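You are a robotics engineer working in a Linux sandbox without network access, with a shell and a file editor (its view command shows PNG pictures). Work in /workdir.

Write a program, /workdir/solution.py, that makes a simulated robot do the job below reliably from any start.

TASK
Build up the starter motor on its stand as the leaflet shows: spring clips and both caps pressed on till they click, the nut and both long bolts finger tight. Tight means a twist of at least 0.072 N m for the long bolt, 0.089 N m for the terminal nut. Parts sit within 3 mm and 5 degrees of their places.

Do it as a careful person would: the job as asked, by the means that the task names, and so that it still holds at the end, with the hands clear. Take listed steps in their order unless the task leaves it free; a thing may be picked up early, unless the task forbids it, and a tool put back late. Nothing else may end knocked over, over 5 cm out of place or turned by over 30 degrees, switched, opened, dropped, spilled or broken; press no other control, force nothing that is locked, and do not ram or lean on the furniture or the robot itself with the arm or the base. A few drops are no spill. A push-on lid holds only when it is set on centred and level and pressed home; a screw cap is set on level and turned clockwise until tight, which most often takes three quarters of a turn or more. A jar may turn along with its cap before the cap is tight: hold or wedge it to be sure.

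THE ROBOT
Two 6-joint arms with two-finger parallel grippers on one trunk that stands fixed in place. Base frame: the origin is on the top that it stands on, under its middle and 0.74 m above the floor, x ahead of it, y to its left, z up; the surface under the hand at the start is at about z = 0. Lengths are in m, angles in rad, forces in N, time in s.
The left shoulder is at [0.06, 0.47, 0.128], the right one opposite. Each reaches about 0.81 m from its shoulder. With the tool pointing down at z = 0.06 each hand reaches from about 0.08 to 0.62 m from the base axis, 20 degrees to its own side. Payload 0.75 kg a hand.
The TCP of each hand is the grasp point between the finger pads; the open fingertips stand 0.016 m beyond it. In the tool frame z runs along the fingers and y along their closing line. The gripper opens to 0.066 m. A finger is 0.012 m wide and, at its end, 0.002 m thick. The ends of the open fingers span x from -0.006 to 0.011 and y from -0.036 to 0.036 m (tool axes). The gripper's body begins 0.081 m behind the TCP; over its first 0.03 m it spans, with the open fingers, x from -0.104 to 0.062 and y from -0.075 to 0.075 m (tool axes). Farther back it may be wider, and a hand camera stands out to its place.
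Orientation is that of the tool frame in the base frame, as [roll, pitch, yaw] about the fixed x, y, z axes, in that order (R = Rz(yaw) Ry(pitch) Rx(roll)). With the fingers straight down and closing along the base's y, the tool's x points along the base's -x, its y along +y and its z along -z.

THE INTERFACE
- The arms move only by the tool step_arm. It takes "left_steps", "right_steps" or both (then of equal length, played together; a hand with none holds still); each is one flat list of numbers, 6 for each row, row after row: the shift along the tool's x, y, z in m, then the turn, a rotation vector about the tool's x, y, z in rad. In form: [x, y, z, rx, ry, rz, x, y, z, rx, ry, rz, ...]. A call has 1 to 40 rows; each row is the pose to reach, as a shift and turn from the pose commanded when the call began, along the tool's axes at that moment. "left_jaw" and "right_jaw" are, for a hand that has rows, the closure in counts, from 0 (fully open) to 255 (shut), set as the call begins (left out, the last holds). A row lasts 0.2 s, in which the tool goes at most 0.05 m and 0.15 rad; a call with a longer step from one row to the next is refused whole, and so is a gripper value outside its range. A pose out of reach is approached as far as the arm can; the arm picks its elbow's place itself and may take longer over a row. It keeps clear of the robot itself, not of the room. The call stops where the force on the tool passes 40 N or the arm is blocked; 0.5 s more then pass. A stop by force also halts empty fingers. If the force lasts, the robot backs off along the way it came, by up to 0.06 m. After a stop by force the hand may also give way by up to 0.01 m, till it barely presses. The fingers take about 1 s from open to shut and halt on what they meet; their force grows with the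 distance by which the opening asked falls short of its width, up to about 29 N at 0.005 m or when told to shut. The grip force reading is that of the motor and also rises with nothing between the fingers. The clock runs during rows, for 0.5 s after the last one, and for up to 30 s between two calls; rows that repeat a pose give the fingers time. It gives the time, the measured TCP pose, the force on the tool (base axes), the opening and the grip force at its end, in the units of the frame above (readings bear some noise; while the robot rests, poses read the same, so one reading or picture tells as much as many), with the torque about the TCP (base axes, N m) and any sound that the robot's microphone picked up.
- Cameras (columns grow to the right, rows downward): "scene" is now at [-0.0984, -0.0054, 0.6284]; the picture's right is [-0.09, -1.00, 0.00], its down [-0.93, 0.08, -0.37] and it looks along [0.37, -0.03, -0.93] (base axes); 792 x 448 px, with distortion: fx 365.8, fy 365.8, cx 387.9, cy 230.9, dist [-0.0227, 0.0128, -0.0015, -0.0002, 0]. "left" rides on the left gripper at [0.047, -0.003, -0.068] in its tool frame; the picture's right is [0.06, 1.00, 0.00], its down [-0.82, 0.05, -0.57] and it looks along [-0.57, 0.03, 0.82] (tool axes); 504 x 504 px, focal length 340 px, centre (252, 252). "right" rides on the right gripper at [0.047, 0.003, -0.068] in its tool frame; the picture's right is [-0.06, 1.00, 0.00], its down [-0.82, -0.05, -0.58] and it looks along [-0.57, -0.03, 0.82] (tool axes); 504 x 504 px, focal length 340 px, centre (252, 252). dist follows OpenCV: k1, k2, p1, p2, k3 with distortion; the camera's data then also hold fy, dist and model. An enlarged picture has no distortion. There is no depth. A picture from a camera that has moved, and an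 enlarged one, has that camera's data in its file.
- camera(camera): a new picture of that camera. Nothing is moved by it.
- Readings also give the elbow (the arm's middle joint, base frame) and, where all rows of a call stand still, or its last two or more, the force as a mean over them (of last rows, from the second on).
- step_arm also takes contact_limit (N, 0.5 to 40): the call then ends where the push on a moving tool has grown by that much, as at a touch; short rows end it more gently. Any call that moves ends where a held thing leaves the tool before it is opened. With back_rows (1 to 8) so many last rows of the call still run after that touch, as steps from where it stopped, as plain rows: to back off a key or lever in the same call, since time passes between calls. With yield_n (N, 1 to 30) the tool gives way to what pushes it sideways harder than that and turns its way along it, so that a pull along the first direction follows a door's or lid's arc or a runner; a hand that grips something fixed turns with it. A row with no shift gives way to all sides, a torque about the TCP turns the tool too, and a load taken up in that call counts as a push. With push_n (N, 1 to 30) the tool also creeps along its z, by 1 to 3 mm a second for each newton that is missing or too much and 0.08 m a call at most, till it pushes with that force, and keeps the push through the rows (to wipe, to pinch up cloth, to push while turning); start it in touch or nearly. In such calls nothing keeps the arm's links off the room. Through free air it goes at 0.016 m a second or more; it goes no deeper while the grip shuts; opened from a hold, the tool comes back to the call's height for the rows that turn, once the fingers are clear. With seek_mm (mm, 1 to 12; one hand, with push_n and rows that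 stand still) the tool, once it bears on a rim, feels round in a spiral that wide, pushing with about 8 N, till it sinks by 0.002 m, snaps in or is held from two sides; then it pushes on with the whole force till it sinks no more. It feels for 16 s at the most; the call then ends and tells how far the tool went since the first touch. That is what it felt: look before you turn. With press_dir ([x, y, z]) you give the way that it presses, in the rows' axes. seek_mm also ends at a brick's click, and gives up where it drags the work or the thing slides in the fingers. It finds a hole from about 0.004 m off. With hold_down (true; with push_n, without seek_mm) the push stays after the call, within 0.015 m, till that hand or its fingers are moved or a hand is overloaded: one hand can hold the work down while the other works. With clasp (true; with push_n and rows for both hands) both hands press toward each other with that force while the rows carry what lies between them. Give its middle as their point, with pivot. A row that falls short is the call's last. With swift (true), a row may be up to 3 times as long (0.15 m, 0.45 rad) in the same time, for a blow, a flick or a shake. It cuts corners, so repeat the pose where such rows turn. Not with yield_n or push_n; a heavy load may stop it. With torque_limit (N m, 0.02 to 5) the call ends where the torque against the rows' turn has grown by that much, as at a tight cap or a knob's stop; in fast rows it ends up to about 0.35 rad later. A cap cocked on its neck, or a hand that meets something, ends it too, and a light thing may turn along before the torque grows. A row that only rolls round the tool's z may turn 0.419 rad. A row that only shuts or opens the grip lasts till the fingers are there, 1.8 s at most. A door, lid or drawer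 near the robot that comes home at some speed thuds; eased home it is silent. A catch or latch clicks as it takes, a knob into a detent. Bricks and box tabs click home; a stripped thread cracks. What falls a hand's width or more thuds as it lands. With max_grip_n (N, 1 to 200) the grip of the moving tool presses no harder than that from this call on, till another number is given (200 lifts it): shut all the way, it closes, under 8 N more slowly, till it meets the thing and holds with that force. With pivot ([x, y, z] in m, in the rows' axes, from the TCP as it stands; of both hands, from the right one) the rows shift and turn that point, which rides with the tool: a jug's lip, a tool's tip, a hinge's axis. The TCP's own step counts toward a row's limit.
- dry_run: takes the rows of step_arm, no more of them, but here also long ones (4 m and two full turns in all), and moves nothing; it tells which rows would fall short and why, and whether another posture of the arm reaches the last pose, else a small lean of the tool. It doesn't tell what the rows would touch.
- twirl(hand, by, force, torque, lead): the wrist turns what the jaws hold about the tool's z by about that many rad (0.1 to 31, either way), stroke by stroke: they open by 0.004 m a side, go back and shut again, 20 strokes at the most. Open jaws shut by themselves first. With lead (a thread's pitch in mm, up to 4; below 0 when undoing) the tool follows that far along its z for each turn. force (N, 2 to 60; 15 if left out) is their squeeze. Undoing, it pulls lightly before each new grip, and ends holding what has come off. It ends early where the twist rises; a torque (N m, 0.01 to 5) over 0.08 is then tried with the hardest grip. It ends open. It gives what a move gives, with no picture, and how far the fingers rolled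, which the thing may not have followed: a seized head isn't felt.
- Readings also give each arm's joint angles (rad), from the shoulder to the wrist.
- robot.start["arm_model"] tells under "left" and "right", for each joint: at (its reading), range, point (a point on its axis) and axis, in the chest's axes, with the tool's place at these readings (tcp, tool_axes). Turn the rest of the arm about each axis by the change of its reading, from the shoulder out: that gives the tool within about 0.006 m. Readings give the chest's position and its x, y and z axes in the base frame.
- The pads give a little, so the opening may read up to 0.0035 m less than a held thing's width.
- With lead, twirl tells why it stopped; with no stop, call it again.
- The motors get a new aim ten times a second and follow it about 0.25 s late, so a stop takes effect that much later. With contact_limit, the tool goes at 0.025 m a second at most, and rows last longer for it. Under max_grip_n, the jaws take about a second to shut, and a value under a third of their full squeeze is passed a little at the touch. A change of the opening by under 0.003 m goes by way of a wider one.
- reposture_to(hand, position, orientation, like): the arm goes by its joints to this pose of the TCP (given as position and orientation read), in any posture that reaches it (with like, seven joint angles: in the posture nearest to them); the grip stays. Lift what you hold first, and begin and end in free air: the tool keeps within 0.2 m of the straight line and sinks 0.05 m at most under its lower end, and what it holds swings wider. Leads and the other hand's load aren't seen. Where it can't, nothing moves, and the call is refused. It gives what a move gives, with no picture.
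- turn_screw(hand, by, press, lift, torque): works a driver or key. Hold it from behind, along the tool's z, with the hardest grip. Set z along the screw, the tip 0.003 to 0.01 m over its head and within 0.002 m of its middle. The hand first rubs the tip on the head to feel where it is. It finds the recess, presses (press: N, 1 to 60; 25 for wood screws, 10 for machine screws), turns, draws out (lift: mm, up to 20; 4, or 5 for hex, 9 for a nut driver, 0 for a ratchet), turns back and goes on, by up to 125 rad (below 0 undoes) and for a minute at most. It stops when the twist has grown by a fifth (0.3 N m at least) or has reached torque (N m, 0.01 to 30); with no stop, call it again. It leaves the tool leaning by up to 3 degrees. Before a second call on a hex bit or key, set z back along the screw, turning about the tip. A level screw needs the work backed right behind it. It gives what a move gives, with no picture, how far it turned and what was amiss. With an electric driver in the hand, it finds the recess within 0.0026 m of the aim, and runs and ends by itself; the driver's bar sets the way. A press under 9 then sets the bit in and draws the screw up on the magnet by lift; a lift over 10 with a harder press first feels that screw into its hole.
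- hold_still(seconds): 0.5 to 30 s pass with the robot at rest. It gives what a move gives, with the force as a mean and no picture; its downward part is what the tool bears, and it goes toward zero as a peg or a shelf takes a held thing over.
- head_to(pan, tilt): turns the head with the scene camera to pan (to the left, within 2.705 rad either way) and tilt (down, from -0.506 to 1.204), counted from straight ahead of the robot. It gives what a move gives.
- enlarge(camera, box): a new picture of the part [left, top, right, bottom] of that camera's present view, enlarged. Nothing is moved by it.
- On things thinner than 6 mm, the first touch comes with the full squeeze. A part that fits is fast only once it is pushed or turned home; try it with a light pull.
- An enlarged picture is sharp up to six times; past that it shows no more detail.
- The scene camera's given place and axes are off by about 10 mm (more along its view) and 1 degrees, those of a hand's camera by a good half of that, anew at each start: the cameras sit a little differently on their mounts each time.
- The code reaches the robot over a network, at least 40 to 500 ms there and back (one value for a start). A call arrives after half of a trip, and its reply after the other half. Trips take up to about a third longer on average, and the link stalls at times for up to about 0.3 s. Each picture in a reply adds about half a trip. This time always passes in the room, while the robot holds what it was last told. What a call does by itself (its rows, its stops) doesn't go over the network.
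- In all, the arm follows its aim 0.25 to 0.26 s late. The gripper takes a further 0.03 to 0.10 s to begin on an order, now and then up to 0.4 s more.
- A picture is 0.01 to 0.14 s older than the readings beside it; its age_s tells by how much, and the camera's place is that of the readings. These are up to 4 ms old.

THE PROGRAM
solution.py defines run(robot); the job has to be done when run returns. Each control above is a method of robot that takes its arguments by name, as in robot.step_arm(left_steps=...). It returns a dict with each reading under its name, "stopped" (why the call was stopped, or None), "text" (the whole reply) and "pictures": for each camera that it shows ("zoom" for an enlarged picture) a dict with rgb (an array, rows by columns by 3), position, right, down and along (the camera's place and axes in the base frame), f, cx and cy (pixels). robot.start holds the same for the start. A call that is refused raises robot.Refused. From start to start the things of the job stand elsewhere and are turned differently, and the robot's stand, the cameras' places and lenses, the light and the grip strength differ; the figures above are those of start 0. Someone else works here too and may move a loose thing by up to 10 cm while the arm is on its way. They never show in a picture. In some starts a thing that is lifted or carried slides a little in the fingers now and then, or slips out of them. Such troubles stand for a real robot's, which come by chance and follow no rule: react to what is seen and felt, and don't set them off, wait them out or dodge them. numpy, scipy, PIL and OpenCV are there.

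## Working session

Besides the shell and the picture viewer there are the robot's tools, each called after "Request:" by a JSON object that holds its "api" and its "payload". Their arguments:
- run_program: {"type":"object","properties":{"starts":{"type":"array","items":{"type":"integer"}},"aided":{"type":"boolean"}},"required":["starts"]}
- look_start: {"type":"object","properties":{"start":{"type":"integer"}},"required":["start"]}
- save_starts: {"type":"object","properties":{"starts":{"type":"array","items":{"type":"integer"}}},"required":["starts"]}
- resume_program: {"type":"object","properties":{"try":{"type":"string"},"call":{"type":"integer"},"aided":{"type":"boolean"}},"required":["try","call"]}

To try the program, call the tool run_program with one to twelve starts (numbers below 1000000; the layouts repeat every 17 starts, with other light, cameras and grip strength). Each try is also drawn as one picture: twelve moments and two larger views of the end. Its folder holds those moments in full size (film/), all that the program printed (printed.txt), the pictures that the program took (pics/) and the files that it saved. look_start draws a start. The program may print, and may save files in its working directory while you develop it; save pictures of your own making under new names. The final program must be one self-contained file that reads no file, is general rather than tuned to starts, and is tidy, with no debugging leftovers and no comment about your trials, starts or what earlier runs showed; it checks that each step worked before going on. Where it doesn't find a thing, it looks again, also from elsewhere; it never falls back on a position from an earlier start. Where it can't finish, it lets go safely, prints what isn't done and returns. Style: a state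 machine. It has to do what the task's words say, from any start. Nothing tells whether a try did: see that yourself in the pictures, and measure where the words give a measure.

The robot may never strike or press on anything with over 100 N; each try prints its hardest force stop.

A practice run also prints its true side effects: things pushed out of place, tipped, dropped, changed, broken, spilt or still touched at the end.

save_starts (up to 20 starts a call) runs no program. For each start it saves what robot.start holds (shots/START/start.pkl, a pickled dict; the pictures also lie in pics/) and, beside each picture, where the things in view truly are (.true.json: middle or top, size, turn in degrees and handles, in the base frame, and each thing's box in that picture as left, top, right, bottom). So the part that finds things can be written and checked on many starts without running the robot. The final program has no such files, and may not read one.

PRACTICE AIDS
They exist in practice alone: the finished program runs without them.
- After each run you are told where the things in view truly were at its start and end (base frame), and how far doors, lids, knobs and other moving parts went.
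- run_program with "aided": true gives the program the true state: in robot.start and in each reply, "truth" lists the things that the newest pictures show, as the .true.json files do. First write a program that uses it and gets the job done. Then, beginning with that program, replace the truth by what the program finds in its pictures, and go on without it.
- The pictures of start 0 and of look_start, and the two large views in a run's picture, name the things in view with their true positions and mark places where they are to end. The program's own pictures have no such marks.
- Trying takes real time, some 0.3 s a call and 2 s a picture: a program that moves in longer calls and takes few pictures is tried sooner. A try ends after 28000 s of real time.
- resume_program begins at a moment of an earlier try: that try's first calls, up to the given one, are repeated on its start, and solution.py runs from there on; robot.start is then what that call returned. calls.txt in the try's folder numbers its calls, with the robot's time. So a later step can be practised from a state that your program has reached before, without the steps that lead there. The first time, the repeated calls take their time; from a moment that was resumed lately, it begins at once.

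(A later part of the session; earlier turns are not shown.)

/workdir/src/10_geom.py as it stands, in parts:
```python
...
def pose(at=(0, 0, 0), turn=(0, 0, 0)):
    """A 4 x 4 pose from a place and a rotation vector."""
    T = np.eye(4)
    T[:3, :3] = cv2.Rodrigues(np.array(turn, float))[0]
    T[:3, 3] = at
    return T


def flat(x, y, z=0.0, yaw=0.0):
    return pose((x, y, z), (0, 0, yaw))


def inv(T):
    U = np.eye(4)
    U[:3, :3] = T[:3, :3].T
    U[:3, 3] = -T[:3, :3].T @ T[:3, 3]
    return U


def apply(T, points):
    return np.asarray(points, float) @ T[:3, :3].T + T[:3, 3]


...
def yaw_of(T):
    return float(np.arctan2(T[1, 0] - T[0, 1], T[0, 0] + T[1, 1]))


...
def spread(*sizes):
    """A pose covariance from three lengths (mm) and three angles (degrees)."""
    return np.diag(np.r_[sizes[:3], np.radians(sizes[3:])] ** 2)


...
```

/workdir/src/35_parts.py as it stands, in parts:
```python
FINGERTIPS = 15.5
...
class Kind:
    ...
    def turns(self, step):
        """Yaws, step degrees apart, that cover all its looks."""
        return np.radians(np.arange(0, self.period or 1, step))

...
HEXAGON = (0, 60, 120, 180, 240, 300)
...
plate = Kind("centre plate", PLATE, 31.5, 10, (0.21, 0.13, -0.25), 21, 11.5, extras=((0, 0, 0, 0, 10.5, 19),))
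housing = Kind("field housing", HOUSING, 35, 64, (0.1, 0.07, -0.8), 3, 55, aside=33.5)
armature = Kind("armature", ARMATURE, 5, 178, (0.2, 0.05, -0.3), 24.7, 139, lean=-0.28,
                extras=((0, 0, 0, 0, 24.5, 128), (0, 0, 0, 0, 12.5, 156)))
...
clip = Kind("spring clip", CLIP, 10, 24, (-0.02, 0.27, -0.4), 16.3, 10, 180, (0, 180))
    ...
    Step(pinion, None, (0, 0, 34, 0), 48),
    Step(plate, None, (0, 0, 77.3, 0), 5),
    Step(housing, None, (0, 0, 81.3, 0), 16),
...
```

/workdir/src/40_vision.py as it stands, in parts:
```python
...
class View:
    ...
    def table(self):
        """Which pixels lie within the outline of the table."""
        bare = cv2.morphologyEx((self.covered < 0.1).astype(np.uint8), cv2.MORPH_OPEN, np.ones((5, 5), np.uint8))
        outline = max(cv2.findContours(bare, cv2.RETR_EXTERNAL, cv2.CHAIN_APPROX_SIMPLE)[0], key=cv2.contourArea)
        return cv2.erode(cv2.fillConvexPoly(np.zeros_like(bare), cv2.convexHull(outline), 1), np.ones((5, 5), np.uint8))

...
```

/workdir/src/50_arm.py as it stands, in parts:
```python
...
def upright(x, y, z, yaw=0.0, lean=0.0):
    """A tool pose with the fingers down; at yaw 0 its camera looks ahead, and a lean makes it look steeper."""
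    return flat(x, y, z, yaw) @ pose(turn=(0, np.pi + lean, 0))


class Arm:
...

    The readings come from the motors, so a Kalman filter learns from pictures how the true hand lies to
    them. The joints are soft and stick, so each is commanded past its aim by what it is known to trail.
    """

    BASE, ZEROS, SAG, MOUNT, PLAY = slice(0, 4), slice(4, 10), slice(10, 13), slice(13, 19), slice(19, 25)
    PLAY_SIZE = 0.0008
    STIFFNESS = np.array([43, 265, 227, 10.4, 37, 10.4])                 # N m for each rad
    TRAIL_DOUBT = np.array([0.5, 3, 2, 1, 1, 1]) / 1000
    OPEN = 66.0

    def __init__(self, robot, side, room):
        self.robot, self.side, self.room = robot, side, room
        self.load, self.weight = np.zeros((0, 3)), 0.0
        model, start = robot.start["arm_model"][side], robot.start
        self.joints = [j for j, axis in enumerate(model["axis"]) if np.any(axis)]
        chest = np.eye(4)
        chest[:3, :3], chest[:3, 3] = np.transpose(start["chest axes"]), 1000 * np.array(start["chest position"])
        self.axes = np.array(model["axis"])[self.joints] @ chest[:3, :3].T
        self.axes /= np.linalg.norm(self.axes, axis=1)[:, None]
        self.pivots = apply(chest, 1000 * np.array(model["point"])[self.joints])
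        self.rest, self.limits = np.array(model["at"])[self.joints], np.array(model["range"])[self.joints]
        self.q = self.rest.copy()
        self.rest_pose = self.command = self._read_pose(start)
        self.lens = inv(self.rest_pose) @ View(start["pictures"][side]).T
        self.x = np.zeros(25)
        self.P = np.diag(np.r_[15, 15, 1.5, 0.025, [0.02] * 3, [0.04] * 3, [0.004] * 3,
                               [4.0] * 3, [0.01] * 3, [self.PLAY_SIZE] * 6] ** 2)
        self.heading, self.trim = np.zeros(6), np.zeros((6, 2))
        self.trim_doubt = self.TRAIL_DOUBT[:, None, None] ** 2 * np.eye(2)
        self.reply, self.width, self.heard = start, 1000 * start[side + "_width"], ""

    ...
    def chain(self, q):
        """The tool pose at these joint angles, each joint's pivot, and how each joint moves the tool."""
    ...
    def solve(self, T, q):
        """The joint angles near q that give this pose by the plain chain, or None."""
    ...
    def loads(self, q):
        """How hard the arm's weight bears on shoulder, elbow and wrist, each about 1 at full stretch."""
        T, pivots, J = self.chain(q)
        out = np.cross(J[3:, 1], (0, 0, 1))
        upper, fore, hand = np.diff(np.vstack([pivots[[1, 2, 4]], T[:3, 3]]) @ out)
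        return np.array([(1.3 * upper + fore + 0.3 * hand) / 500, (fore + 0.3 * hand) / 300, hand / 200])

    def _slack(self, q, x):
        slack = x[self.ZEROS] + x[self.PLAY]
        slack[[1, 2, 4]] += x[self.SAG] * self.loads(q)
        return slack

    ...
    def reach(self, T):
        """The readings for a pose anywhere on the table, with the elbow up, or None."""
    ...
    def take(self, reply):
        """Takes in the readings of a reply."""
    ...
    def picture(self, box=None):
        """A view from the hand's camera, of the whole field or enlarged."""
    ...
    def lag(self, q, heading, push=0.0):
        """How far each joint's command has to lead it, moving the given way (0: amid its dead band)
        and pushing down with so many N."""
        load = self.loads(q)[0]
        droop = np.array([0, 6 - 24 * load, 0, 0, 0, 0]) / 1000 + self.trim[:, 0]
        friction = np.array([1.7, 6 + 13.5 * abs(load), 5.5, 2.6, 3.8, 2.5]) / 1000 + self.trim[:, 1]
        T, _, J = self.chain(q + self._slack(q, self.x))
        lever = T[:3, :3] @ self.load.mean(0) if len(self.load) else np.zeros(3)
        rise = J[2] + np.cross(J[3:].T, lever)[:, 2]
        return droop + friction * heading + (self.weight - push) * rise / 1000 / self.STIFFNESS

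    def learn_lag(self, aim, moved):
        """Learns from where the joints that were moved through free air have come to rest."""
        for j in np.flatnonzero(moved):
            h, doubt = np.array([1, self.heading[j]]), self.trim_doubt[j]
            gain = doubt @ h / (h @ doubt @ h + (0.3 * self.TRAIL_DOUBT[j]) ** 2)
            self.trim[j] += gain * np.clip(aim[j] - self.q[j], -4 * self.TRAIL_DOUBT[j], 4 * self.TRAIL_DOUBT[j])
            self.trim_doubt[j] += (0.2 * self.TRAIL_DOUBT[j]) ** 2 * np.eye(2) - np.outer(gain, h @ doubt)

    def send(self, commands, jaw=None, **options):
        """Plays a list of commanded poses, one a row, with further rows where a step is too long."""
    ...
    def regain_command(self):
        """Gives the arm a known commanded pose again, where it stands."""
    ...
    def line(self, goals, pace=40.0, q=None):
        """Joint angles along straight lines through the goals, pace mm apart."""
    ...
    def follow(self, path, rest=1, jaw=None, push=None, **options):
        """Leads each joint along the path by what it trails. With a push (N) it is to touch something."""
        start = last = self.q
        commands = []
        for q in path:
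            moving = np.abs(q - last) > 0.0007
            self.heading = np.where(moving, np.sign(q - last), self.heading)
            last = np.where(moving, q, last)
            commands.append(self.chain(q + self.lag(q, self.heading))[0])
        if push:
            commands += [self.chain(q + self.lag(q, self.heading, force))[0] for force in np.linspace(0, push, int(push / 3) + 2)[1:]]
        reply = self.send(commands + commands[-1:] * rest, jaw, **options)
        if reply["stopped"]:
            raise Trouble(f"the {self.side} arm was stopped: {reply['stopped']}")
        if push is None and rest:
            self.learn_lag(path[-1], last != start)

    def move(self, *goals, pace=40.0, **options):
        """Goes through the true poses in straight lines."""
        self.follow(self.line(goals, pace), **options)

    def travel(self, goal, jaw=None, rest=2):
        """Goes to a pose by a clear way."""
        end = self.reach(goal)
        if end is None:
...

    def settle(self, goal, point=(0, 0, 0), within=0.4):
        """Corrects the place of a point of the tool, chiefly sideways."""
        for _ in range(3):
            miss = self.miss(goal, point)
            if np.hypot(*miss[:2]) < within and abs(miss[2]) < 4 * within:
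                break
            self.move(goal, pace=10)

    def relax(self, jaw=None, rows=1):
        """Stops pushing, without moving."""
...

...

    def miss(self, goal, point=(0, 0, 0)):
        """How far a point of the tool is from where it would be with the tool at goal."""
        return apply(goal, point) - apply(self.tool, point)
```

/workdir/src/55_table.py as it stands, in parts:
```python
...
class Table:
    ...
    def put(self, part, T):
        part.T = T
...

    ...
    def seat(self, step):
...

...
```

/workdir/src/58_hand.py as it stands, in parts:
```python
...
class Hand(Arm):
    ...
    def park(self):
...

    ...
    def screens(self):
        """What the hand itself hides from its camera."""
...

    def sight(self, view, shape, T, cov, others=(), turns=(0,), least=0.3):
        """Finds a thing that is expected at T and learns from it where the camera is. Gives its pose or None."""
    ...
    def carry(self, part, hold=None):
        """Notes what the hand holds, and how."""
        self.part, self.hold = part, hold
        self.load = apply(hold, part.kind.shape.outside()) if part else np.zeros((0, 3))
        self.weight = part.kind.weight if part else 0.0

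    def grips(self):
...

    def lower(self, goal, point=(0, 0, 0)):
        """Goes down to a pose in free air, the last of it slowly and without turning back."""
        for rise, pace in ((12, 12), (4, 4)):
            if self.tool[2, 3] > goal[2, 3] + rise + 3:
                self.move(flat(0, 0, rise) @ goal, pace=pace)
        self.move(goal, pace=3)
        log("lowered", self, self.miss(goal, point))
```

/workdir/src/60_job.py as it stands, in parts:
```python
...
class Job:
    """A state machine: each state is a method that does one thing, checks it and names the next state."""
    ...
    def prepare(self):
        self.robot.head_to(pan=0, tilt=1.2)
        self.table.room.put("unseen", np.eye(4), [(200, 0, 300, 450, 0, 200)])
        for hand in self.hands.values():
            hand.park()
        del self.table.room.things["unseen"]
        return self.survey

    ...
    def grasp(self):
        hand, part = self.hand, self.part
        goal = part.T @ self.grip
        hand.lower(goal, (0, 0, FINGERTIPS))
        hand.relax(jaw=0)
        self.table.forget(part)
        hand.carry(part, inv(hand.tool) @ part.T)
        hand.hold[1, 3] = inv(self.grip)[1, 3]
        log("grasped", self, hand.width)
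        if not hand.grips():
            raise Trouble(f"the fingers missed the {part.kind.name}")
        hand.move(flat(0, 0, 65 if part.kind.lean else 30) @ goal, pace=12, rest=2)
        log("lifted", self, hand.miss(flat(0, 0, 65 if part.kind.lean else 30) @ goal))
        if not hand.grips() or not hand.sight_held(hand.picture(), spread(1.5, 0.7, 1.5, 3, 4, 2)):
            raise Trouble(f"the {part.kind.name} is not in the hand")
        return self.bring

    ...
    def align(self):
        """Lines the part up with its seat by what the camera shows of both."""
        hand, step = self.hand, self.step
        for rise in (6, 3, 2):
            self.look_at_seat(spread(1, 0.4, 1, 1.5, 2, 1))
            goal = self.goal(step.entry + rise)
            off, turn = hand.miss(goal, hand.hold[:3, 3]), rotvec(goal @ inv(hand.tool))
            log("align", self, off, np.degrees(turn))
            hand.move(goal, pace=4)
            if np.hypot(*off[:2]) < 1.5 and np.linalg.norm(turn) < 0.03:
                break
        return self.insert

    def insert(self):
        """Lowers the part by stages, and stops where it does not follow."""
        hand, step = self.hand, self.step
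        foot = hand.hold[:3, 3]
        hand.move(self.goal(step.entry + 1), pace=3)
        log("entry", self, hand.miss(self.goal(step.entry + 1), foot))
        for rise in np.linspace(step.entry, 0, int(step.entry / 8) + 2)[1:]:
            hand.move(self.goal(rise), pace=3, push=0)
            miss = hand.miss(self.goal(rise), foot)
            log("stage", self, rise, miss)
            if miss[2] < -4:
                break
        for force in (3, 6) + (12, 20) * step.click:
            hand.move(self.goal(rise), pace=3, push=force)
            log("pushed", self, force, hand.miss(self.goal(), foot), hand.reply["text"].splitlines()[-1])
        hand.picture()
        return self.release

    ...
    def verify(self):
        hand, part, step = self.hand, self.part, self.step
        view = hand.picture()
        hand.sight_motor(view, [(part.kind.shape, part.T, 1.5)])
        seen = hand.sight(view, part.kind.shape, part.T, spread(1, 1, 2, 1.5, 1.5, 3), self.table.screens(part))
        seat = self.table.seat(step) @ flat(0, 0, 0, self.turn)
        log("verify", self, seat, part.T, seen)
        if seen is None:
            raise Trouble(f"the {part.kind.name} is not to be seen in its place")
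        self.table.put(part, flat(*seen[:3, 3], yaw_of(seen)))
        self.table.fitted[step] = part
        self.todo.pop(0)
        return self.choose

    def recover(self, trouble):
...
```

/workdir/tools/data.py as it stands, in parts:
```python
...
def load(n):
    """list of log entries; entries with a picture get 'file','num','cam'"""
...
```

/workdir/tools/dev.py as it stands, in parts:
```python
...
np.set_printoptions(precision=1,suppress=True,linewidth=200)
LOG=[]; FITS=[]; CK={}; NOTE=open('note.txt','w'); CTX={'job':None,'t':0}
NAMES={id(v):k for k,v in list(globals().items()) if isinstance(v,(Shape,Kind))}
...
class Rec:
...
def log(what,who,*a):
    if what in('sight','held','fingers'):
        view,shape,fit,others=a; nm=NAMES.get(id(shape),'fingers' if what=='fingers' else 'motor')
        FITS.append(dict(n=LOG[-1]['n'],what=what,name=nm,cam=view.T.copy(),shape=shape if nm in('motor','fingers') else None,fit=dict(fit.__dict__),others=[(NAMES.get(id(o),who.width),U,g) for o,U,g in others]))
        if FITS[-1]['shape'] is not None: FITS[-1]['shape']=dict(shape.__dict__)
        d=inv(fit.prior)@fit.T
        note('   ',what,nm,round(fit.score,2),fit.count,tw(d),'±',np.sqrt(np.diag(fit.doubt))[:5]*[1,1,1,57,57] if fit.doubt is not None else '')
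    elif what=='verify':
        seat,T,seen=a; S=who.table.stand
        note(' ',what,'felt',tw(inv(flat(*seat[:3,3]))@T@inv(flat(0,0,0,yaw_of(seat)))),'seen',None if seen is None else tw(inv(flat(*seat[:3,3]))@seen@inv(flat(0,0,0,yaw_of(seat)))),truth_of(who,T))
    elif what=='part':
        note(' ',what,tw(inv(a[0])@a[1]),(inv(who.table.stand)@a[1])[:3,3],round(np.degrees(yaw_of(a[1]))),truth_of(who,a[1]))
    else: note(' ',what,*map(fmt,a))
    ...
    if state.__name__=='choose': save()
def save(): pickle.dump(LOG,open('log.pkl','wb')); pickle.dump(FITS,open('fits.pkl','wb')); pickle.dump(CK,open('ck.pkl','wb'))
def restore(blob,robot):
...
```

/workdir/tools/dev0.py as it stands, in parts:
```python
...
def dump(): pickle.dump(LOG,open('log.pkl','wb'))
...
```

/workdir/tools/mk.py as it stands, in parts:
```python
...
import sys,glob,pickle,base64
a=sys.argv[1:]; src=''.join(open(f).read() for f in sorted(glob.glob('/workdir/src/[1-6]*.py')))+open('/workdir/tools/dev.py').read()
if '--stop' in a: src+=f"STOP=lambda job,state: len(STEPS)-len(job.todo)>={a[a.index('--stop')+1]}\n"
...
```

```bash
cd /workdir && cat > /tmp/t.py <<'E'
import sys; sys.path.insert(0,'/workdir/tools')
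from lib import *
np.set_printoptions(precision=1,suppress=True,linewidth=200,formatter={'float':lambda x:f'{x:5.1f}'})
D=pickle.load(open('runs/013_start0/D.pkl','rb'))
az=np.arctan2(5-470,185-60); B=np.array([[-np.sin(az),np.cos(az),0],[np.cos(az),np.sin(az),0],[0,0,1]])
P0=D[0][3]
for tag,d,roll,T,q,M,qc,F,ja in D:
    print(f'{tag:4}',B@(T-P0)[:3,3],'|',B@(M-P0)[:3,3],'lead',1e3*(qc-q),'F',B@F)
E
python /tmp/t.py
```

```text
pre  [  0.0   0.0   0.0] | [ -0.3   1.5 -12.0] lead [ -0.2 -21.5  -5.8  -1.4   0.6  -1.1] F [ -1.0  12.6   6.5]
hold [  0.0   0.0   0.0] | [ -0.2   1.3 -12.2] lead [  0.1 -22.4  -4.9  -1.3  -1.4  -0.8] F [  0.3  11.1   5.7]
t    [  0.5  -0.0   0.0] | [  0.5   1.4 -12.0] lead [  0.5 -23.0  -3.2  -1.3  -2.4  -0.4] F [ -0.7  -8.8  -6.0]
t    [  1.0  -0.0   0.0] | [  0.6   1.5 -11.9] lead [ -0.3 -23.2  -2.6  -1.3  -2.9  -1.2] F [ -0.0   5.8   2.9]
t    [  1.5  -0.0   0.0] | [  0.9   1.4 -11.9] lead [ -0.7 -21.2  -6.0  -1.3   0.4  -1.6] F [ -0.3  -1.2  -1.3]
t    [  2.0  -0.0   0.0] | [  1.0   1.5 -11.8] lead [ -1.6 -21.3  -5.3  -1.3  -0.0  -2.5] F [ -0.7  -0.9  -0.6]
t    [  2.5  -0.0   0.0] | [  1.2   1.4 -11.9] lead [ -2.4 -20.8  -6.5  -1.3   0.6  -3.2] F [  0.1  -2.4  -0.8]
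t    [  3.0  -0.0   0.0] | [  2.8   1.6 -11.7] lead [ -0.1 -22.2  -3.5  -1.2  -1.0  -1.0] F [ -0.2   2.7   1.7]
t    [  3.5  -0.0   0.0] | [  3.6   1.3 -13.0] lead [  0.5 -21.5  -9.1  -1.1   1.9  -0.4] F [  0.4  13.1   6.7]
t    [  4.0  -0.0   0.0] | [  3.8   1.4 -12.9] lead [ -0.1 -21.9  -8.2  -1.1   1.4  -1.0] F [  0.3  -7.2  -4.3]
t    [  4.5  -0.0   0.0] | [  3.8   1.4 -12.7] lead [ -1.0 -22.1  -7.1  -1.1   0.5  -1.9] F [ -0.9  -6.0  -5.3]
t    [  5.0  -0.0   0.0] | [  4.7   1.4 -12.3] lead [ -0.3 -20.6  -8.2  -1.1   2.1  -1.2] F [ -0.7  -6.5  -4.8]
t    [  4.5  -0.0   0.0] | [  4.8   1.4 -12.2] lead [  0.9 -21.0  -7.3  -1.1   1.5   0.1] F [  0.5   1.7   0.9]
t    [  4.0  -0.0   0.0] | [  4.8   1.4 -12.2] lead [  2.0 -21.0  -7.2  -1.1   1.5   1.1] F [  0.1   6.9   3.0]
t    [  3.5  -0.0   0.0] | [  4.7   1.4 -12.2] lead [  2.8 -21.0  -7.3  -1.1   1.5   2.0] F [  0.1  -6.4  -3.9]
t    [  3.0  -0.0   0.0] | [  3.9   1.5 -12.0] lead [  2.3 -21.6  -5.5  -1.1   0.4   3.4] F [  0.6  -2.7  -1.7]
t    [  2.5  -0.0   0.0] | [  3.7   1.5 -12.0] lead [  2.9 -21.4  -5.9  -1.2   0.6   4.1] F [  1.3  10.9   5.2]
t    [  2.0  -0.0   0.0] | [  3.4   1.0 -11.8] lead [  3.4 -19.2  -8.8  -1.2   1.3   4.6] F [  0.4 -10.4  -7.4]
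t    [  1.5  -0.0   0.0] | [  2.7   1.1 -11.9] lead [  2.9 -19.6  -8.5  -1.2   1.4   4.0] F [  0.8  -0.7  -1.4]
t    [  1.0  -0.0   0.0] | [  2.7   1.2 -11.8] lead [  3.9 -20.2  -7.1  -1.2   0.6   5.0] F [  0.7  -0.5  -0.5]
t    [  0.5  -0.0   0.0] | [  1.9   1.4 -11.6] lead [  3.3 -21.4  -4.6  -1.3  -0.8   4.4] F [  1.0   6.1   3.1]
t    [  0.0   0.0   0.0] | [  1.3   1.4 -11.6] lead [  3.3 -21.7  -4.1  -1.3  -1.0   4.4] F [  1.0  -3.4  -1.7]
t    [ -0.5   0.0   0.0] | [  1.3   1.4 -11.5] lead [  4.3 -21.8  -3.5  -1.3  -1.4   5.4] F [  1.1  -2.6  -2.0]
t    [ -1.0   0.0   0.0] | [  0.8   1.4 -11.6] lead [  4.3 -21.6  -4.3  -1.3  -0.9   5.4] F [  0.7  -3.2  -3.4]
t    [ -1.5   0.0   0.0] | [ -0.4   1.4 -11.5] lead [  2.8 -21.4  -4.1  -1.4  -1.1   3.9] F [  0.2   1.0  -0.9]
t    [ -2.0   0.0   0.0] | [ -0.8   1.5 -11.5] lead [  2.9 -21.9  -3.4  -1.4  -1.4   4.0] F [  0.3   5.0   2.4]
T    [ -4.0   0.0   0.0] | [ -2.3   1.4 -11.6] lead [  4.2 -21.4  -4.5  -1.5  -0.8   5.2] F [  0.2  10.2   5.4]
T    [ -6.0   0.0   0.0] | [ -3.5   1.2 -11.6] lead [  5.7 -20.3  -6.4  -1.6  -0.0   6.8] F [  0.2   9.6   6.1]
T    [ -8.0   0.0   0.0] | [ -6.4   1.4 -11.6] lead [  4.0 -21.5  -4.4  -1.7  -0.8   5.0] F [  1.0  -7.0  -4.6]
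T    [-13.0   0.0   0.0] | [-11.6   1.6 -11.4] lead [  3.7 -21.3  -4.0  -2.0  -0.4   4.6] F [  1.1 -12.0  -7.7]
T    [-18.0   0.0   0.0] | [-16.7   1.5 -11.2] lead [  3.7 -20.9  -4.1  -2.3  -0.7   4.6] F [  0.7  -6.5  -3.4]
T    [-38.0   0.0   0.0] | [-37.3   0.7 -11.5] lead [  3.0 -16.6 -12.1  -3.4   3.1   3.6] F [ -0.6   9.8   6.1]
T    [-18.0   0.0   0.0] | [-19.9   1.2 -12.2] lead [ -3.0 -20.0  -9.0  -2.4   2.3  -4.1] F [ -0.7  14.4   6.9]
T    [-13.0   0.0   0.0] | [-14.1   1.2 -12.3] lead [ -1.5 -19.8  -9.6  -2.1   2.7  -2.5] F [  0.1   7.6   4.4]
T    [-11.0   0.0   0.0] | [-12.4   1.2 -12.3] lead [ -2.2 -21.4  -7.0  -2.1  -0.3  -3.2] F [ -1.4   7.9   4.7]
T    [ -9.0   0.0   0.0] | [-10.7   0.9 -13.5] lead [ -2.8 -21.0 -11.8  -1.9   2.0  -1.8] F [  0.2  10.0   4.6]
roll [ -9.0   0.0   0.0] | [-10.6   0.8 -13.5] lead [ -2.5 -20.6 -12.3  -2.0   2.3  -7.5] F [ -0.5   8.3   4.8]
roll [ -9.0   0.0   0.0] | [-10.5   0.6 -13.4] lead [ -2.5 -20.8 -11.8  -1.8   0.8  -2.5] F [  0.0 -12.7  -8.8]
roll [ -9.0   0.0   0.0] | [-10.4   0.7 -13.2] lead [ -2.1 -20.2 -12.0  -1.8   1.5  -6.1] F [ -0.4  -9.8  -6.3]
roll [ -9.0   0.0   0.0] | [-10.5   0.4 -12.9] lead [ -2.4 -20.3 -10.8  -1.7  -0.6  -3.4] F [ -0.5 -11.4  -8.6]
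roll [ -9.0   0.0   0.0] | [-10.4   0.6 -12.7] lead [ -2.3 -19.1 -12.0  -1.7   1.4  -7.2] F [ -1.6 -10.5  -6.7]
roll [ -9.0   0.0   0.0] | [-10.3   0.5 -12.5] lead [ -2.1 -20.0 -10.0  -1.6  -0.8  -2.0] F [ -0.4 -11.2  -7.7]
roll [ -9.0   0.0   0.0] | [-10.2   0.4 -12.3] lead [ -1.8 -19.8  -9.6  -1.6  -1.4  -5.8] F [ -1.0 -10.8  -7.8]
roll [ -9.0   0.0   0.0] | [-10.1   0.4 -12.2] lead [ -1.7 -20.1  -8.8  -1.4  -1.9  -1.6] F [ -0.4  -3.4  -2.4]
Roll [ -9.0   0.0   0.0] | [-10.0   0.5 -12.1] lead [ -1.2 -20.4  -8.0  -2.0  -2.6  -4.3] F [  0.1   1.2  -0.9]
Roll [ -9.0   0.0   0.0] | [-10.0   0.5 -12.0] lead [ -1.0 -18.8 -10.3  -2.6  -0.1  -1.2] F [ -0.5  -8.1  -5.2]
Roll [ -9.0   0.0   0.0] | [ -9.9   1.1  -9.7] lead [ -0.7 -20.4   0.2  -2.6  -5.1  -2.9] F [ -0.7   6.4   4.9]
pre  [ -9.0   0.0 -35.0] | [ -9.8   2.2 -56.1] lead [ -1.2 -43.3  -1.0  -1.3  -1.9  -3.0] F [ -0.7  20.5   3.9]
hold [ -9.0   0.0 -35.0] | [ -9.8   2.0 -56.1] lead [ -1.1 -42.5  -2.4  -1.3  -1.4  -2.8] F [ -1.0  19.2   5.1]
z    [ -9.0   0.0 -35.5] | [ -9.7   2.1 -56.0] lead [ -0.9 -42.4  -0.6  -1.4  -2.4  -2.7] F [  0.5  18.6   3.5]
z    [ -9.0   0.0 -36.0] | [ -9.7   2.0 -55.9] lead [ -0.8 -42.1   1.1  -1.4  -4.2  -2.6] F [ -0.2  17.2   3.6]
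z    [ -9.0   0.0 -36.5] | [ -9.6   1.9 -55.8] lead [ -0.6 -42.0   2.9  -1.4  -6.2  -2.4] F [ -0.7  18.1   4.2]
z    [ -9.0   0.0 -37.0] | [ -9.6   1.9 -56.5] lead [ -0.6 -42.1   2.3  -1.4  -5.5  -2.4] F [  0.9  19.6   5.7]
z    [ -9.0   0.0 -37.5] | [ -9.6   2.0 -56.9] lead [ -0.5 -40.9   0.8  -1.6  -3.2  -2.3] F [  0.4  18.5   5.9]
z    [ -9.0   0.0 -38.0] | [ -9.6   2.0 -57.0] lead [ -0.5 -41.0   2.3  -1.6  -4.6  -2.3] F [ -0.7  19.6   5.1]
z    [ -9.0   0.0 -38.5] | [ -9.6   1.9 -56.9] lead [ -0.5 -40.8   3.9  -1.6  -6.4  -2.3] F [  0.0  18.8   4.7]
z    [ -9.0   0.0 -39.0] | [ -9.2   1.9 -57.8] lead [  0.3 -39.0  -0.2  -1.8  -2.1  -2.5] F [  0.2  18.5   5.3]
z    [ -9.0   0.0 -39.5] | [ -9.3   2.0 -58.3] lead [  0.2 -39.5   0.6  -1.8  -2.4  -2.6] F [ -0.7  19.1   5.1]
z    [ -9.0   0.0 -40.0] | [ -9.2   1.9 -58.2] lead [  0.3 -39.3   2.2  -1.8  -4.2  -2.5] F [ -0.8  17.6   5.3]
z    [ -9.0   0.0 -40.5] | [ -9.1   1.9 -58.3] lead [  0.5 -37.8   1.2  -2.0  -2.7  -1.2] F [ -0.5  17.6   5.4]
z    [ -9.0   0.0 -41.0] | [ -9.2   2.2 -59.2] lead [  0.4 -39.1   1.9  -2.0  -2.1  -1.4] F [ -0.1  18.5   4.4]
Z    [ -9.0   0.0 -43.0] | [ -9.4   1.0 -63.3] lead [ -0.3 -39.3  -4.9  -1.4  -1.1  -3.0] F [  0.3  17.6   4.2]
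Z    [ -9.0   0.0 -45.0] | [ -9.4   1.6 -63.6] lead [  0.4 -38.7  -0.1  -2.8  -2.6  -1.4] F [ -0.4  18.6   5.0]
Z    [ -9.0   0.0 -47.0] | [ -9.6   1.2 -65.7] lead [ -0.0 -37.5  -2.4  -2.8  -1.5  -1.8] F [ -0.3  19.5   4.8]
Z    [ -9.0   0.0 -52.0] | [ -9.4   0.9 -71.6] lead [ -0.1 -38.8  -3.3  -1.6  -1.2  -1.8] F [ -0.3  19.4   4.3]
Z    [ -9.0   0.0 -57.0] | [ -9.3   1.1 -75.1] lead [  0.5 -38.5   1.1  -2.8  -4.1  -1.2] F [  0.7  19.2   4.2]
Roll [ -9.0   0.0 -57.0] | [ -8.8   1.0 -75.0] lead [  0.6 -38.1   0.9  -0.3  -4.0 -11.1] F [  0.0  17.2   3.6]
Roll [ -9.0   0.0 -57.0] | [ -8.6   1.2 -75.6] lead [  0.6 -37.6  -1.9   0.4   0.1  -2.1] F [  0.0  15.7   2.5]
Roll [ -9.0   0.0 -57.0] | [ -8.7   1.1 -75.4] lead [  1.0 -37.4  -1.5  -0.9  -0.8  -5.7] F [ -0.2   3.5  -2.4]
```

```bash
cd /workdir && cat > /tmp/x.py <<'E'
def run(robot):
    r=Rec(robot); job=Job(r); h=job.hands['left']
    h.regain_command(); h.travel(upright(185,5,230,-1.3)); h.regain_command()
    az=np.arctan2(5-470,185-60); t=np.array([-np.sin(az),np.cos(az),0]); rad=np.array([np.cos(az),np.sin(az),0]); z=np.array([0,0,1.])
    D=[]
    def go(tag,d=np.zeros(3),roll=0,rows=0):
        T=pose(d)@h.command@pose(turn=(0,0,roll)); t0=CTX['t']
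        if rows: h.send([T]*rows)
        else:
            q=h.solve(T,h.q); like=np.zeros(7); like[h.joints]=q
            h.take(r.reposture_to(hand='left',position=(T[:3,3]/1000).tolist(),orientation=Rotation.from_matrix(T[:3,:3]).as_euler('xyz').tolist(),like=like.tolist())); h.command=T
        D.append((tag+f' {CTX["t"]-t0:.1f}',d,roll,T,h.q.copy(),h.chain(h.q)[0],h.solve(T,h.q),h.reply['left_ft_force'],h.reply['left_joint angles']))
    go('pre',8*t); go('hold',rows=6)
    for k in range(8): go('t',0.5*t)
    for k in range(10): go('t',-0.5*t)
    for s in (-2,-2,-5,-20,20,5): go('T',s*t)
    for k in range(3): go('Roll',roll=0.03)
    go('pre',-35*z); go('hold',rows=6)
    for k in range(10): go('z',-0.5*z)
    for s in (-2,-2,-2,-5,-5): go('Z',s*z)
    pickle.dump(D,open('D.pkl','wb')); save()
E
python tools/mk.py --extra /tmp/x.py
```

```text
(no output)
```

Request:
{"api": "run_program", "payload": {"starts": [0]}}

```text
start 0: the program ran to its end; ended at 45 s after 49 calls; force stops 0; side effects: none; picture: runs/014_start0/film.png
truly, at the start (base frame, m): drive pinion middle [0.243, 0.191, 0.022], turned -69.0 degrees; round centre plate middle [0.335, 0.28, 0.01], turned -79.0 degrees; field housing middle [0.116, 0.132, 0.032], turned -91.0 degrees; small armature middle [0.26, -0.253, 0.093], turned -90.0 degrees; strapped brush holder middle [0.167, 0.291, 0.008], turned -85.0 degrees; thrust collar middle [0.022, 0.072, 0.004], turned -88.0 degrees; eared end cover middle [0.035, 0.256, 0.023], turned -110.0 degrees; copper brush middle [0.143, -0.151, 0.008], turned -113.0 degrees; copper brush middle [0.138, -0.26, 0.008], turned -110.0 degrees; copper brush middle [0.075, -0.157, 0.008], turned -90.0 degrees;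 copper brush middle [0.133, -0.201, 0.008], turned -96.0 degrees; spring clip middle [0.076, -0.092, 0.012], turned -66.0 degrees; spring clip middle [0.182, -0.267, 0.012], turned -106.0 degrees; spring clip middle [0.058, -0.285, 0.012], turned -76.0 degrees; spring clip middle [0.174, -0.393, 0.012], turned -103.0 degrees; long bolt middle [0.26, -0.31, 0.063], turned -90.0 degrees
truly, at the end (base frame, m): drive pinion middle [0.243, 0.191, 0.022], turned -69.0 degrees; round centre plate middle [0.335, 0.28, 0.01], turned -79.0 degrees; field housing middle [0.116, 0.132, 0.032], turned -91.0 degrees; small armature middle [0.26, -0.253, 0.093], turned -90.0 degrees; strapped brush holder middle [0.167, 0.291, 0.008], turned -85.0 degrees; thrust collar middle [0.022, 0.072, 0.004], turned -88.0 degrees; eared end cover middle [0.035, 0.256, 0.023], turned -110.0 degrees; copper brush middle [0.143, -0.151, 0.008], turned -113.0 degrees; copper brush middle [0.138, -0.26, 0.008], turned -110.0 degrees; copper brush middle [0.075, -0.157, 0.008], turned -90.0 degrees; copper brush middle [0.133, -0.201, 0.008], turned -96.0 degrees; spring clip middle [0.076, -0.092, 0.012], turned -66.0 degrees; spring clip middle [0.182, -0.267, 0.012], turned -106.0 degrees; spring clip middle [0.058, -0.285, 0.012], turned -76.0 degrees; spring clip middle [0.174, -0.393, 0.012], turned -103.0 degrees; long bolt middle [0.26, -0.31, 0.063], turned -90.0 degrees
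```

```bash
cd /workdir && sed -i 's/013_/014_/' /tmp/t.py && python /tmp/t.py; head -5 runs/014_start0/note.txt
```

```text
pre 0.8 [  0.0   0.0   0.0] | [ -1.1   1.4 -11.4] lead [ -2.2 -21.1  -4.4  -0.5  -1.0  -4.7] F [ -0.5   3.3   2.6]
hold 1.8 [  0.0   0.0   0.0] | [ -0.9   1.3 -11.5] lead [ -1.8 -20.8  -5.2  -0.5  -0.5  -4.3] F [ -0.2   4.4   1.8]
t 0.8 [  0.5  -0.0   0.0] | [ -0.6   1.1 -11.5] lead [ -2.3 -19.6  -7.2  -0.4   0.3  -4.7] F [ -0.9 -10.2  -6.3]
t 0.8 [  1.0  -0.0   0.0] | [ -0.2   1.1 -11.3] lead [ -1.6 -19.8  -6.2  -2.4  -0.6  -4.5] F [ -0.9  -3.2  -1.1]
t 0.8 [  1.5  -0.0   0.0] | [  0.3   1.3 -11.4] lead [ -1.5 -21.0  -4.6  -2.4  -0.9  -4.4] F [ -0.1  -3.8  -2.5]
t 0.8 [  2.0  -0.0   0.0] | [  0.6   1.4 -11.4] lead [ -2.0 -21.3  -4.0  -2.4  -1.2  -4.9] F [ -0.2  -3.2  -2.3]
t 0.8 [  2.5  -0.0   0.0] | [  1.5   1.3 -11.3] lead [ -1.3 -21.0  -4.2  -2.3  -1.3  -4.1] F [ -1.0  -4.4  -3.2]
t 0.8 [  3.0  -0.0   0.0] | [  1.8   1.3 -11.3] lead [ -1.7 -20.9  -4.3  -2.3  -1.3  -4.5] F [ -1.5  -5.5  -2.0]
t 0.8 [  3.5  -0.0   0.0] | [  2.0   1.4 -10.9] lead [ -2.3 -21.5  -2.0  -2.3  -3.0  -5.2] F [ -0.0  -5.6  -2.4]
t 0.8 [  4.0  -0.0   0.0] | [  2.5   1.3 -10.8] lead [ -2.3 -21.3  -2.0  -2.2  -3.2  -3.1] F [ -0.8  -6.3  -4.1]
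t 0.8 [  3.5  -0.0   0.0] | [  2.7   1.4 -10.9] lead [ -0.8 -21.6  -2.0  -2.3  -3.0  -3.7] F [ -0.8  -5.5  -4.5]
t 0.8 [  3.0  -0.0   0.0] | [  2.7   1.4 -10.9] lead [  0.2 -21.6  -1.9  -2.3  -3.1  -2.6] F [  0.9  -2.1  -1.3]
t 0.8 [  2.5  -0.0   0.0] | [  2.7   1.3 -10.9] lead [  1.3 -21.2  -2.5  -2.3  -2.8  -1.5] F [ -0.1  -1.6  -0.9]
t 0.8 [  2.0  -0.0   0.0] | [  2.7   1.3 -10.9] lead [  2.4 -21.3  -2.4  -2.3  -2.8  -0.5] F [  0.8   3.5   2.0]
t 0.8 [  1.5  -0.0   0.0] | [  2.7   1.3 -10.9] lead [  3.4 -21.3  -2.4  -2.3  -2.9   0.6] F [  0.1   3.5   1.4]
t 0.8 [  1.0  -0.0   0.0] | [  2.3   1.3 -10.9] lead [  3.6 -21.3  -2.4  -2.3  -2.9   2.7] F [  0.1  -4.7  -2.5]
t 0.8 [  0.5  -0.0   0.0] | [  2.2   1.2 -10.9] lead [  4.5 -21.2  -2.6  -2.3  -2.8   3.6] F [  0.8  -3.7  -1.8]
t 0.8 [  0.0   0.0   0.0] | [  1.8   1.4 -10.7] lead [  4.7 -22.4   0.1  -2.4  -4.3   3.9] F [  0.9  -5.0  -3.1]
t 0.7 [ -0.5   0.0   0.0] | [  1.4   1.4 -10.6] lead [  4.9 -22.5   0.6  -2.4  -4.6   4.1] F [  0.9  -5.2  -1.7]
t 0.8 [ -1.0   0.0   0.0] | [  0.9   1.3 -10.7] lead [  4.8 -19.6  -4.4  -2.4  -0.5   3.9] F [  0.0  -5.9  -3.7]
T 0.9 [ -3.0   0.0   0.0] | [ -1.4   1.4 -10.7] lead [  4.4 -20.2  -3.5  -2.6  -0.9   3.5] F [  1.0   4.9   2.0]
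T 0.8 [ -5.0   0.0   0.0] | [ -3.0   1.4 -10.7] lead [  5.2 -22.0  -0.6  -2.6  -4.0   4.3] F [  1.2  -1.7  -0.4]
T 0.8 [-10.0   0.0   0.0] | [ -8.6   1.2 -10.7] lead [  3.4 -21.2  -1.9  -0.9  -3.4   2.8] F [  0.3   1.0  -0.6]
T 0.8 [-30.0   0.0   0.0] | [-28.1   0.8 -10.5] lead [  4.8 -19.0  -4.8  -2.0  -2.7   6.0] F [  0.2 -13.9  -8.1]
T 0.9 [-10.0   0.0   0.0] | [-11.4   1.5 -10.5] lead [ -2.6 -20.7  -1.9  -1.0  -1.8  -5.1] F [ -0.7  -3.8  -1.8]
T 0.8 [ -5.0   0.0   0.0] | [ -6.3   1.3 -10.5] lead [ -1.6 -21.8  -0.3  -2.8  -4.5  -4.6] F [  0.0  10.4   7.1]
Roll 0.8 [ -5.0   0.0   0.0] | [ -5.8   1.5 -10.7] lead [ -0.8 -22.3  -0.0  -2.3  -4.3  -3.7] F [ -0.6   4.4   3.1]
Roll 0.8 [ -5.0   0.0   0.0] | [ -5.8   1.5 -10.7] lead [ -1.0 -22.4   0.1  -1.9  -4.4  -2.8] F [ -0.6   9.1   6.3]
Roll 0.8 [ -5.0   0.0   0.0] | [ -5.8   1.5 -10.8] lead [ -1.1 -22.4  -0.2  -1.5  -4.1  -5.8] F [ -0.0   8.6   4.9]
pre 1.0 [ -5.0   0.0 -35.0] | [ -5.5   2.4 -55.8] lead [ -0.4 -43.9   0.8  -1.8  -2.8  -4.0] F [ -0.5  21.7   4.4]
hold 1.8 [ -5.0   0.0 -35.0] | [ -5.5   2.1 -56.0] lead [ -0.2 -42.6  -1.9  -1.9  -1.3  -5.8] F [  0.2  19.0   4.9]
z 0.8 [ -5.0   0.0 -35.5] | [ -5.4   2.0 -55.9] lead [ -0.2 -42.4  -0.3  -1.9  -3.2  -5.7] F [ -0.3  18.9   3.4]
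z 0.8 [ -5.0   0.0 -36.0] | [ -5.4   2.1 -56.0] lead [  0.0 -41.3  -0.6  -2.1  -2.0  -5.5] F [  0.1  22.1   5.0]
z 0.8 [ -5.0   0.0 -36.5] | [ -5.4   2.1 -56.5] lead [  0.0 -41.4  -0.4  -2.1  -2.0  -5.5] F [  0.3  20.3   5.0]
z 0.8 [ -5.0   0.0 -37.0] | [ -5.4   2.1 -56.7] lead [  0.0 -41.6   0.8  -2.1  -3.1  -5.5] F [ -0.5  20.1   4.5]
z 0.8 [ -5.0   0.0 -37.5] | [ -5.5   2.2 -56.9] lead [ -0.2 -40.3  -0.2  -2.2  -1.4  -4.7] F [ -0.5  19.4   4.7]
z 0.8 [ -5.0   0.0 -38.0] | [ -5.5   2.2 -56.8] lead [ -0.2 -40.5   2.0  -2.2  -3.5  -4.7] F [ -0.4  19.1   4.3]
z 0.8 [ -5.0   0.0 -38.5] | [ -5.4   2.2 -56.9] lead [  0.0 -40.7   3.8  -2.2  -4.9  -4.5] F [ -0.3  20.2   4.5]
z 0.8 [ -5.0   0.0 -39.0] | [ -5.2   2.1 -57.9] lead [  0.5 -39.7   0.5  -2.3  -1.7  -4.0] F [  0.1  19.1   6.1]
z 0.8 [ -5.0   0.0 -39.5] | [ -5.2   2.1 -57.8] lead [  0.6 -39.5   2.1  -2.3  -3.5  -4.0] F [ -0.2  18.1   4.6]
z 0.8 [ -5.0   0.0 -40.0] | [ -5.1   2.2 -58.3] lead [  0.7 -40.1   3.0  -2.3  -3.9  -3.8] F [  0.7  19.5   5.0]
Z 0.8 [ -5.0   0.0 -42.0] | [ -5.0   1.6 -61.0] lead [  0.8 -38.6  -1.7  -2.2  -1.6  -3.7] F [ -0.4  18.6   5.0]
Z 0.8 [ -5.0   0.0 -44.0] | [ -5.3   1.5 -63.6] lead [ -0.3 -41.0   0.1  -1.0  -3.9  -4.8] F [ -0.9  19.4   4.2]
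Z 0.8 [ -5.0   0.0 -46.0] | [ -5.1   1.4 -65.7] lead [  0.2 -40.8  -0.6  -0.9  -3.5  -4.2] F [ -0.1  20.9   4.8]
Z 0.8 [ -5.0   0.0 -51.0] | [ -5.1   1.5 -69.7] lead [  0.6 -40.8   2.8  -2.1  -4.9  -4.9] F [  0.1  19.0   3.8]
Z 0.8 [ -5.0   0.0 -56.0] | [ -5.1   0.9 -75.7] lead [  0.7 -40.8  -0.5  -1.9  -3.6  -3.8] F [  0.8  20.5   4.6]
```

```bash
cd /workdir
python - <<'E'
s=open('src/50_arm.py').read()
s=s.replace('''        self.follow(self.line(goals, pace), **options)
''','''        path = self.line(goals, pace)
        if max(abs(q[1] - self.q[1]) for q in path) < 0.01:
            self.heading[1], path = 0, [self.without_shoulder(q) for q in path]
        self.follow(path, **options)

    def without_shoulder(self, q):
        """The shoulder sticks most, so the other joints stand in for a small turn of it, at the cost of a slight lean."""
        T, _, J = self.chain(q + self._slack(q, self.x))
        J = np.vstack([J[:3] + np.cross(J[3:].T, T[:3, :3] @ self.foot).T, 20 * J[3:]])
        turn = self.q[1] - q[1]
        return q + np.insert(np.linalg.lstsq(np.delete(J, 1, 1), -J[:, 1] * turn, rcond=None)[0], 1, turn)
''')
s=s.replace("self.load, self.weight = np.zeros((0, 3)), 0.0","self.load, self.weight, self.foot = np.zeros((0, 3)), 0.0, np.array([0, 0, FINGERTIPS])")
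s=s.replace('''    def miss(self, goal, point=(0, 0, 0)):
        """How far a point of the tool is from where it would be with the tool at goal."""
        return apply(goal, point) - apply(self.tool, point)''','''    def miss(self, goal):
        """How far the foot of the hand or its load is from where it would be with the tool at goal."""
        return apply(goal, self.foot) - apply(self.tool, self.foot)''')
s=s.replace('''    def settle(self, goal, point=(0, 0, 0), within=0.4):
        """Corrects the place of a point of the tool, chiefly sideways."""
        for _ in range(3):
            miss = self.miss(goal, point)
            if np.hypot(*miss[:2]) < within and abs(miss[2]) < 4 * within:
                break
            self.move(goal, pace=10)
''','''    def settle(self, goal, within=0.5):
        """Corrects the foot's place sideways, at about the height that it has."""
        for _ in range(4):
            miss = self.miss(goal)
            if np.hypot(*miss[:2]) < within:
                break
            self.move(flat(0, 0, -np.clip(miss[2], -1.5, 1.5)) @ goal, pace=10)
''')
s=s.replace('''        if push is None and rest:
''','''        log("follow", self, start, path, push, rest, last != start)
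        if push is None and rest:
''')
s=s.replace('np.array([1.7, 6 + 13.5 * abs(load), 5.5, 2.6, 3.8, 2.5])','np.array([2.2, 6 + 13.5 * abs(load), 5.5, 1.5, 3.3, 2.5])').replace('np.array([0, 6 - 24 * load, 0, 0, 0, 0])','np.array([0, 6 - 24 * load, -4, 0, 0, 0])')
s=s.replace("TRAIL_DOUBT = np.array([0.5, 3, 2, 1, 1, 1]) / 1000","TRAIL_DOUBT = np.array([1.2, 3, 2.5, 1.5, 1.5, 1.5]) / 1000\n    JITTER = np.array([0.8, 1.5, 3, 1, 2, 1.5]) / 1000")
s=s.replace("(0.3 * self.TRAIL_DOUBT[j]) ** 2)","self.JITTER[j] ** 2)")
open('src/50_arm.py','w').write(s)
s=open('src/58_hand.py').read()
s=s.replace('''        self.weight = part.kind.weight if part else 0.0
''','''        self.weight, self.foot = (part.kind.weight, hold[:3, 3]) if part else (0.0, np.array([0, 0, FINGERTIPS]))
''')
s=s.replace("def lower(self, goal, point=(0, 0, 0)):","def lower(self, goal):").replace("self.miss(goal, point)","self.miss(goal)")
open('src/58_hand.py','w').write(s)
s=open('src/60_job.py').read()
s=s.replace('''        for hand in self.hands.values():
            hand.park()
        del''','''        for hand in self.hands.values():
            hand.regain_command()
            hand.park()
        del''')
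s=s.replace("hand.lower(goal, (0, 0, FINGERTIPS))","hand.lower(goal)").replace("hand.miss(goal, hand.hold[:3, 3])","hand.miss(goal)").replace(", foot)",")").replace("        foot = hand.hold[:3, 3]\n","")
s=s.replace('''        hand.carry(part, inv(hand.tool) @ part.T)
        hand.hold[1, 3] = inv(self.grip)[1, 3]
''','''        hold = inv(hand.tool) @ part.T
        hold[1, 3] = inv(self.grip)[1, 3]
        hand.carry(part, hold)
''')
s=s.replace('''        hand.move(self.goal(step.entry + 1), pace=3)
''','''        hand.move(self.goal(step.entry + 1.5), pace=3)
        hand.settle(self.goal(step.entry + 1.5))
''').replace("step.entry + 1))","step.entry + 1.5))")
s=s.replace(', hand.reply["text"].splitlines()[-1])',')')
s=s.replace('''        self.table.fitted[step] = part
        self.todo.pop(0)
        return self.choose
''','''        return self.tighten if step.torque else self.book

    def tighten(self):
        hand, part, step = self.hand, self.part, self.step
        goals = [part.T @ flat(0, 0, 0, turn) @ upright(0, 0, part.kind.tips + FINGERTIPS) for turn in np.radians(HEXAGON)]
        goal = min((goal for goal in goals if hand.reach(goal) is not None), key=lambda goal: abs(hand.reach(goal)[5]))
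        hand.travel(flat(0, 0, 25) @ goal, part.kind.width + 10)
        hand.lower(goal)
        hand.relax()
        for _ in range(3):
            reply = hand.take(self.robot.twirl(hand=hand.side, by=31, force=12, torque=1.4 * step.torque, lead=1.25 if part.kind is nut else 0.8))
            log("twirled", self, hand.miss(goal), hand.width)
            if "tight" in reply["text"] or "rises" in reply["text"] or "rose" in reply["text"]:
                break
        hand.regain_command()
        hand.move(flat(0, 0, 35) @ hand.tool, pace=10, rest=2)
        seen = hand.sight(hand.picture(), part.kind.shape, flat(0, 0, -3) @ part.T, spread(1, 1, 3, 1.5, 1.5, 8), self.table.screens(part), part.kind.turns(10))
        log("verify", self, self.table.seat(step), part.T, seen)
        if seen is not None:
            self.table.put(part, flat(*seen[:3, 3], yaw_of(seen)))
        return self.book

    def book(self):
        self.table.fitted[self.todo.pop(0)] = self.part
        return self.choose
''')
open('src/60_job.py','w').write(s)
s=open('src/35_parts.py').read()
s=s.replace("(0, 0, 77.3, 0), 5)","(0, 0, 77.4, 0), 5)").replace("3, 55, aside=33.5)","3, 55, aside=33.5, weight=4)").replace("24.7, 139, lean=-0.28,","24.7, 139, lean=-0.28, weight=4,")
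open('src/35_parts.py','w').write(s)
s=open('tools/dev.py').read()
s=s.replace("    elif what=='verify':","""    elif what=='follow':
        start,path,push,rest,moved=a; SERVO.append(dict(n=LOG[-1]['n'],side=who.side,start=start,path=np.array(path),push=push,rest=rest,moved=moved,heading=who.heading.copy(),q=who.q.copy(),qc=who.solve(who.command,who.q),load=who.loads(who.q),part=who.part.kind.name if who.part else None,rise=who.chain(who.q)[2][2],trim=who.trim.copy()))
    elif what=='verify':""").replace("LOG=[]; FITS=[];","LOG=[]; FITS=[]; SERVO=[];").replace("pickle.dump(FITS,","pickle.dump(SERVO,open('servo.pkl','wb')); pickle.dump(FITS,")
open('tools/dev.py','w').write(s)
E
python tools/mk.py; python tools/fake.py 5; grep -E "CHOOSE|trouble|Error|File" /tmp/fake5/note.txt | tail -5;  python tools/mk.py --stop 8
```

```text
54 calls 20 s
8 [4s] CHOOSE drive pinion
53   trouble the drive pinion is not to be seen in its place
```

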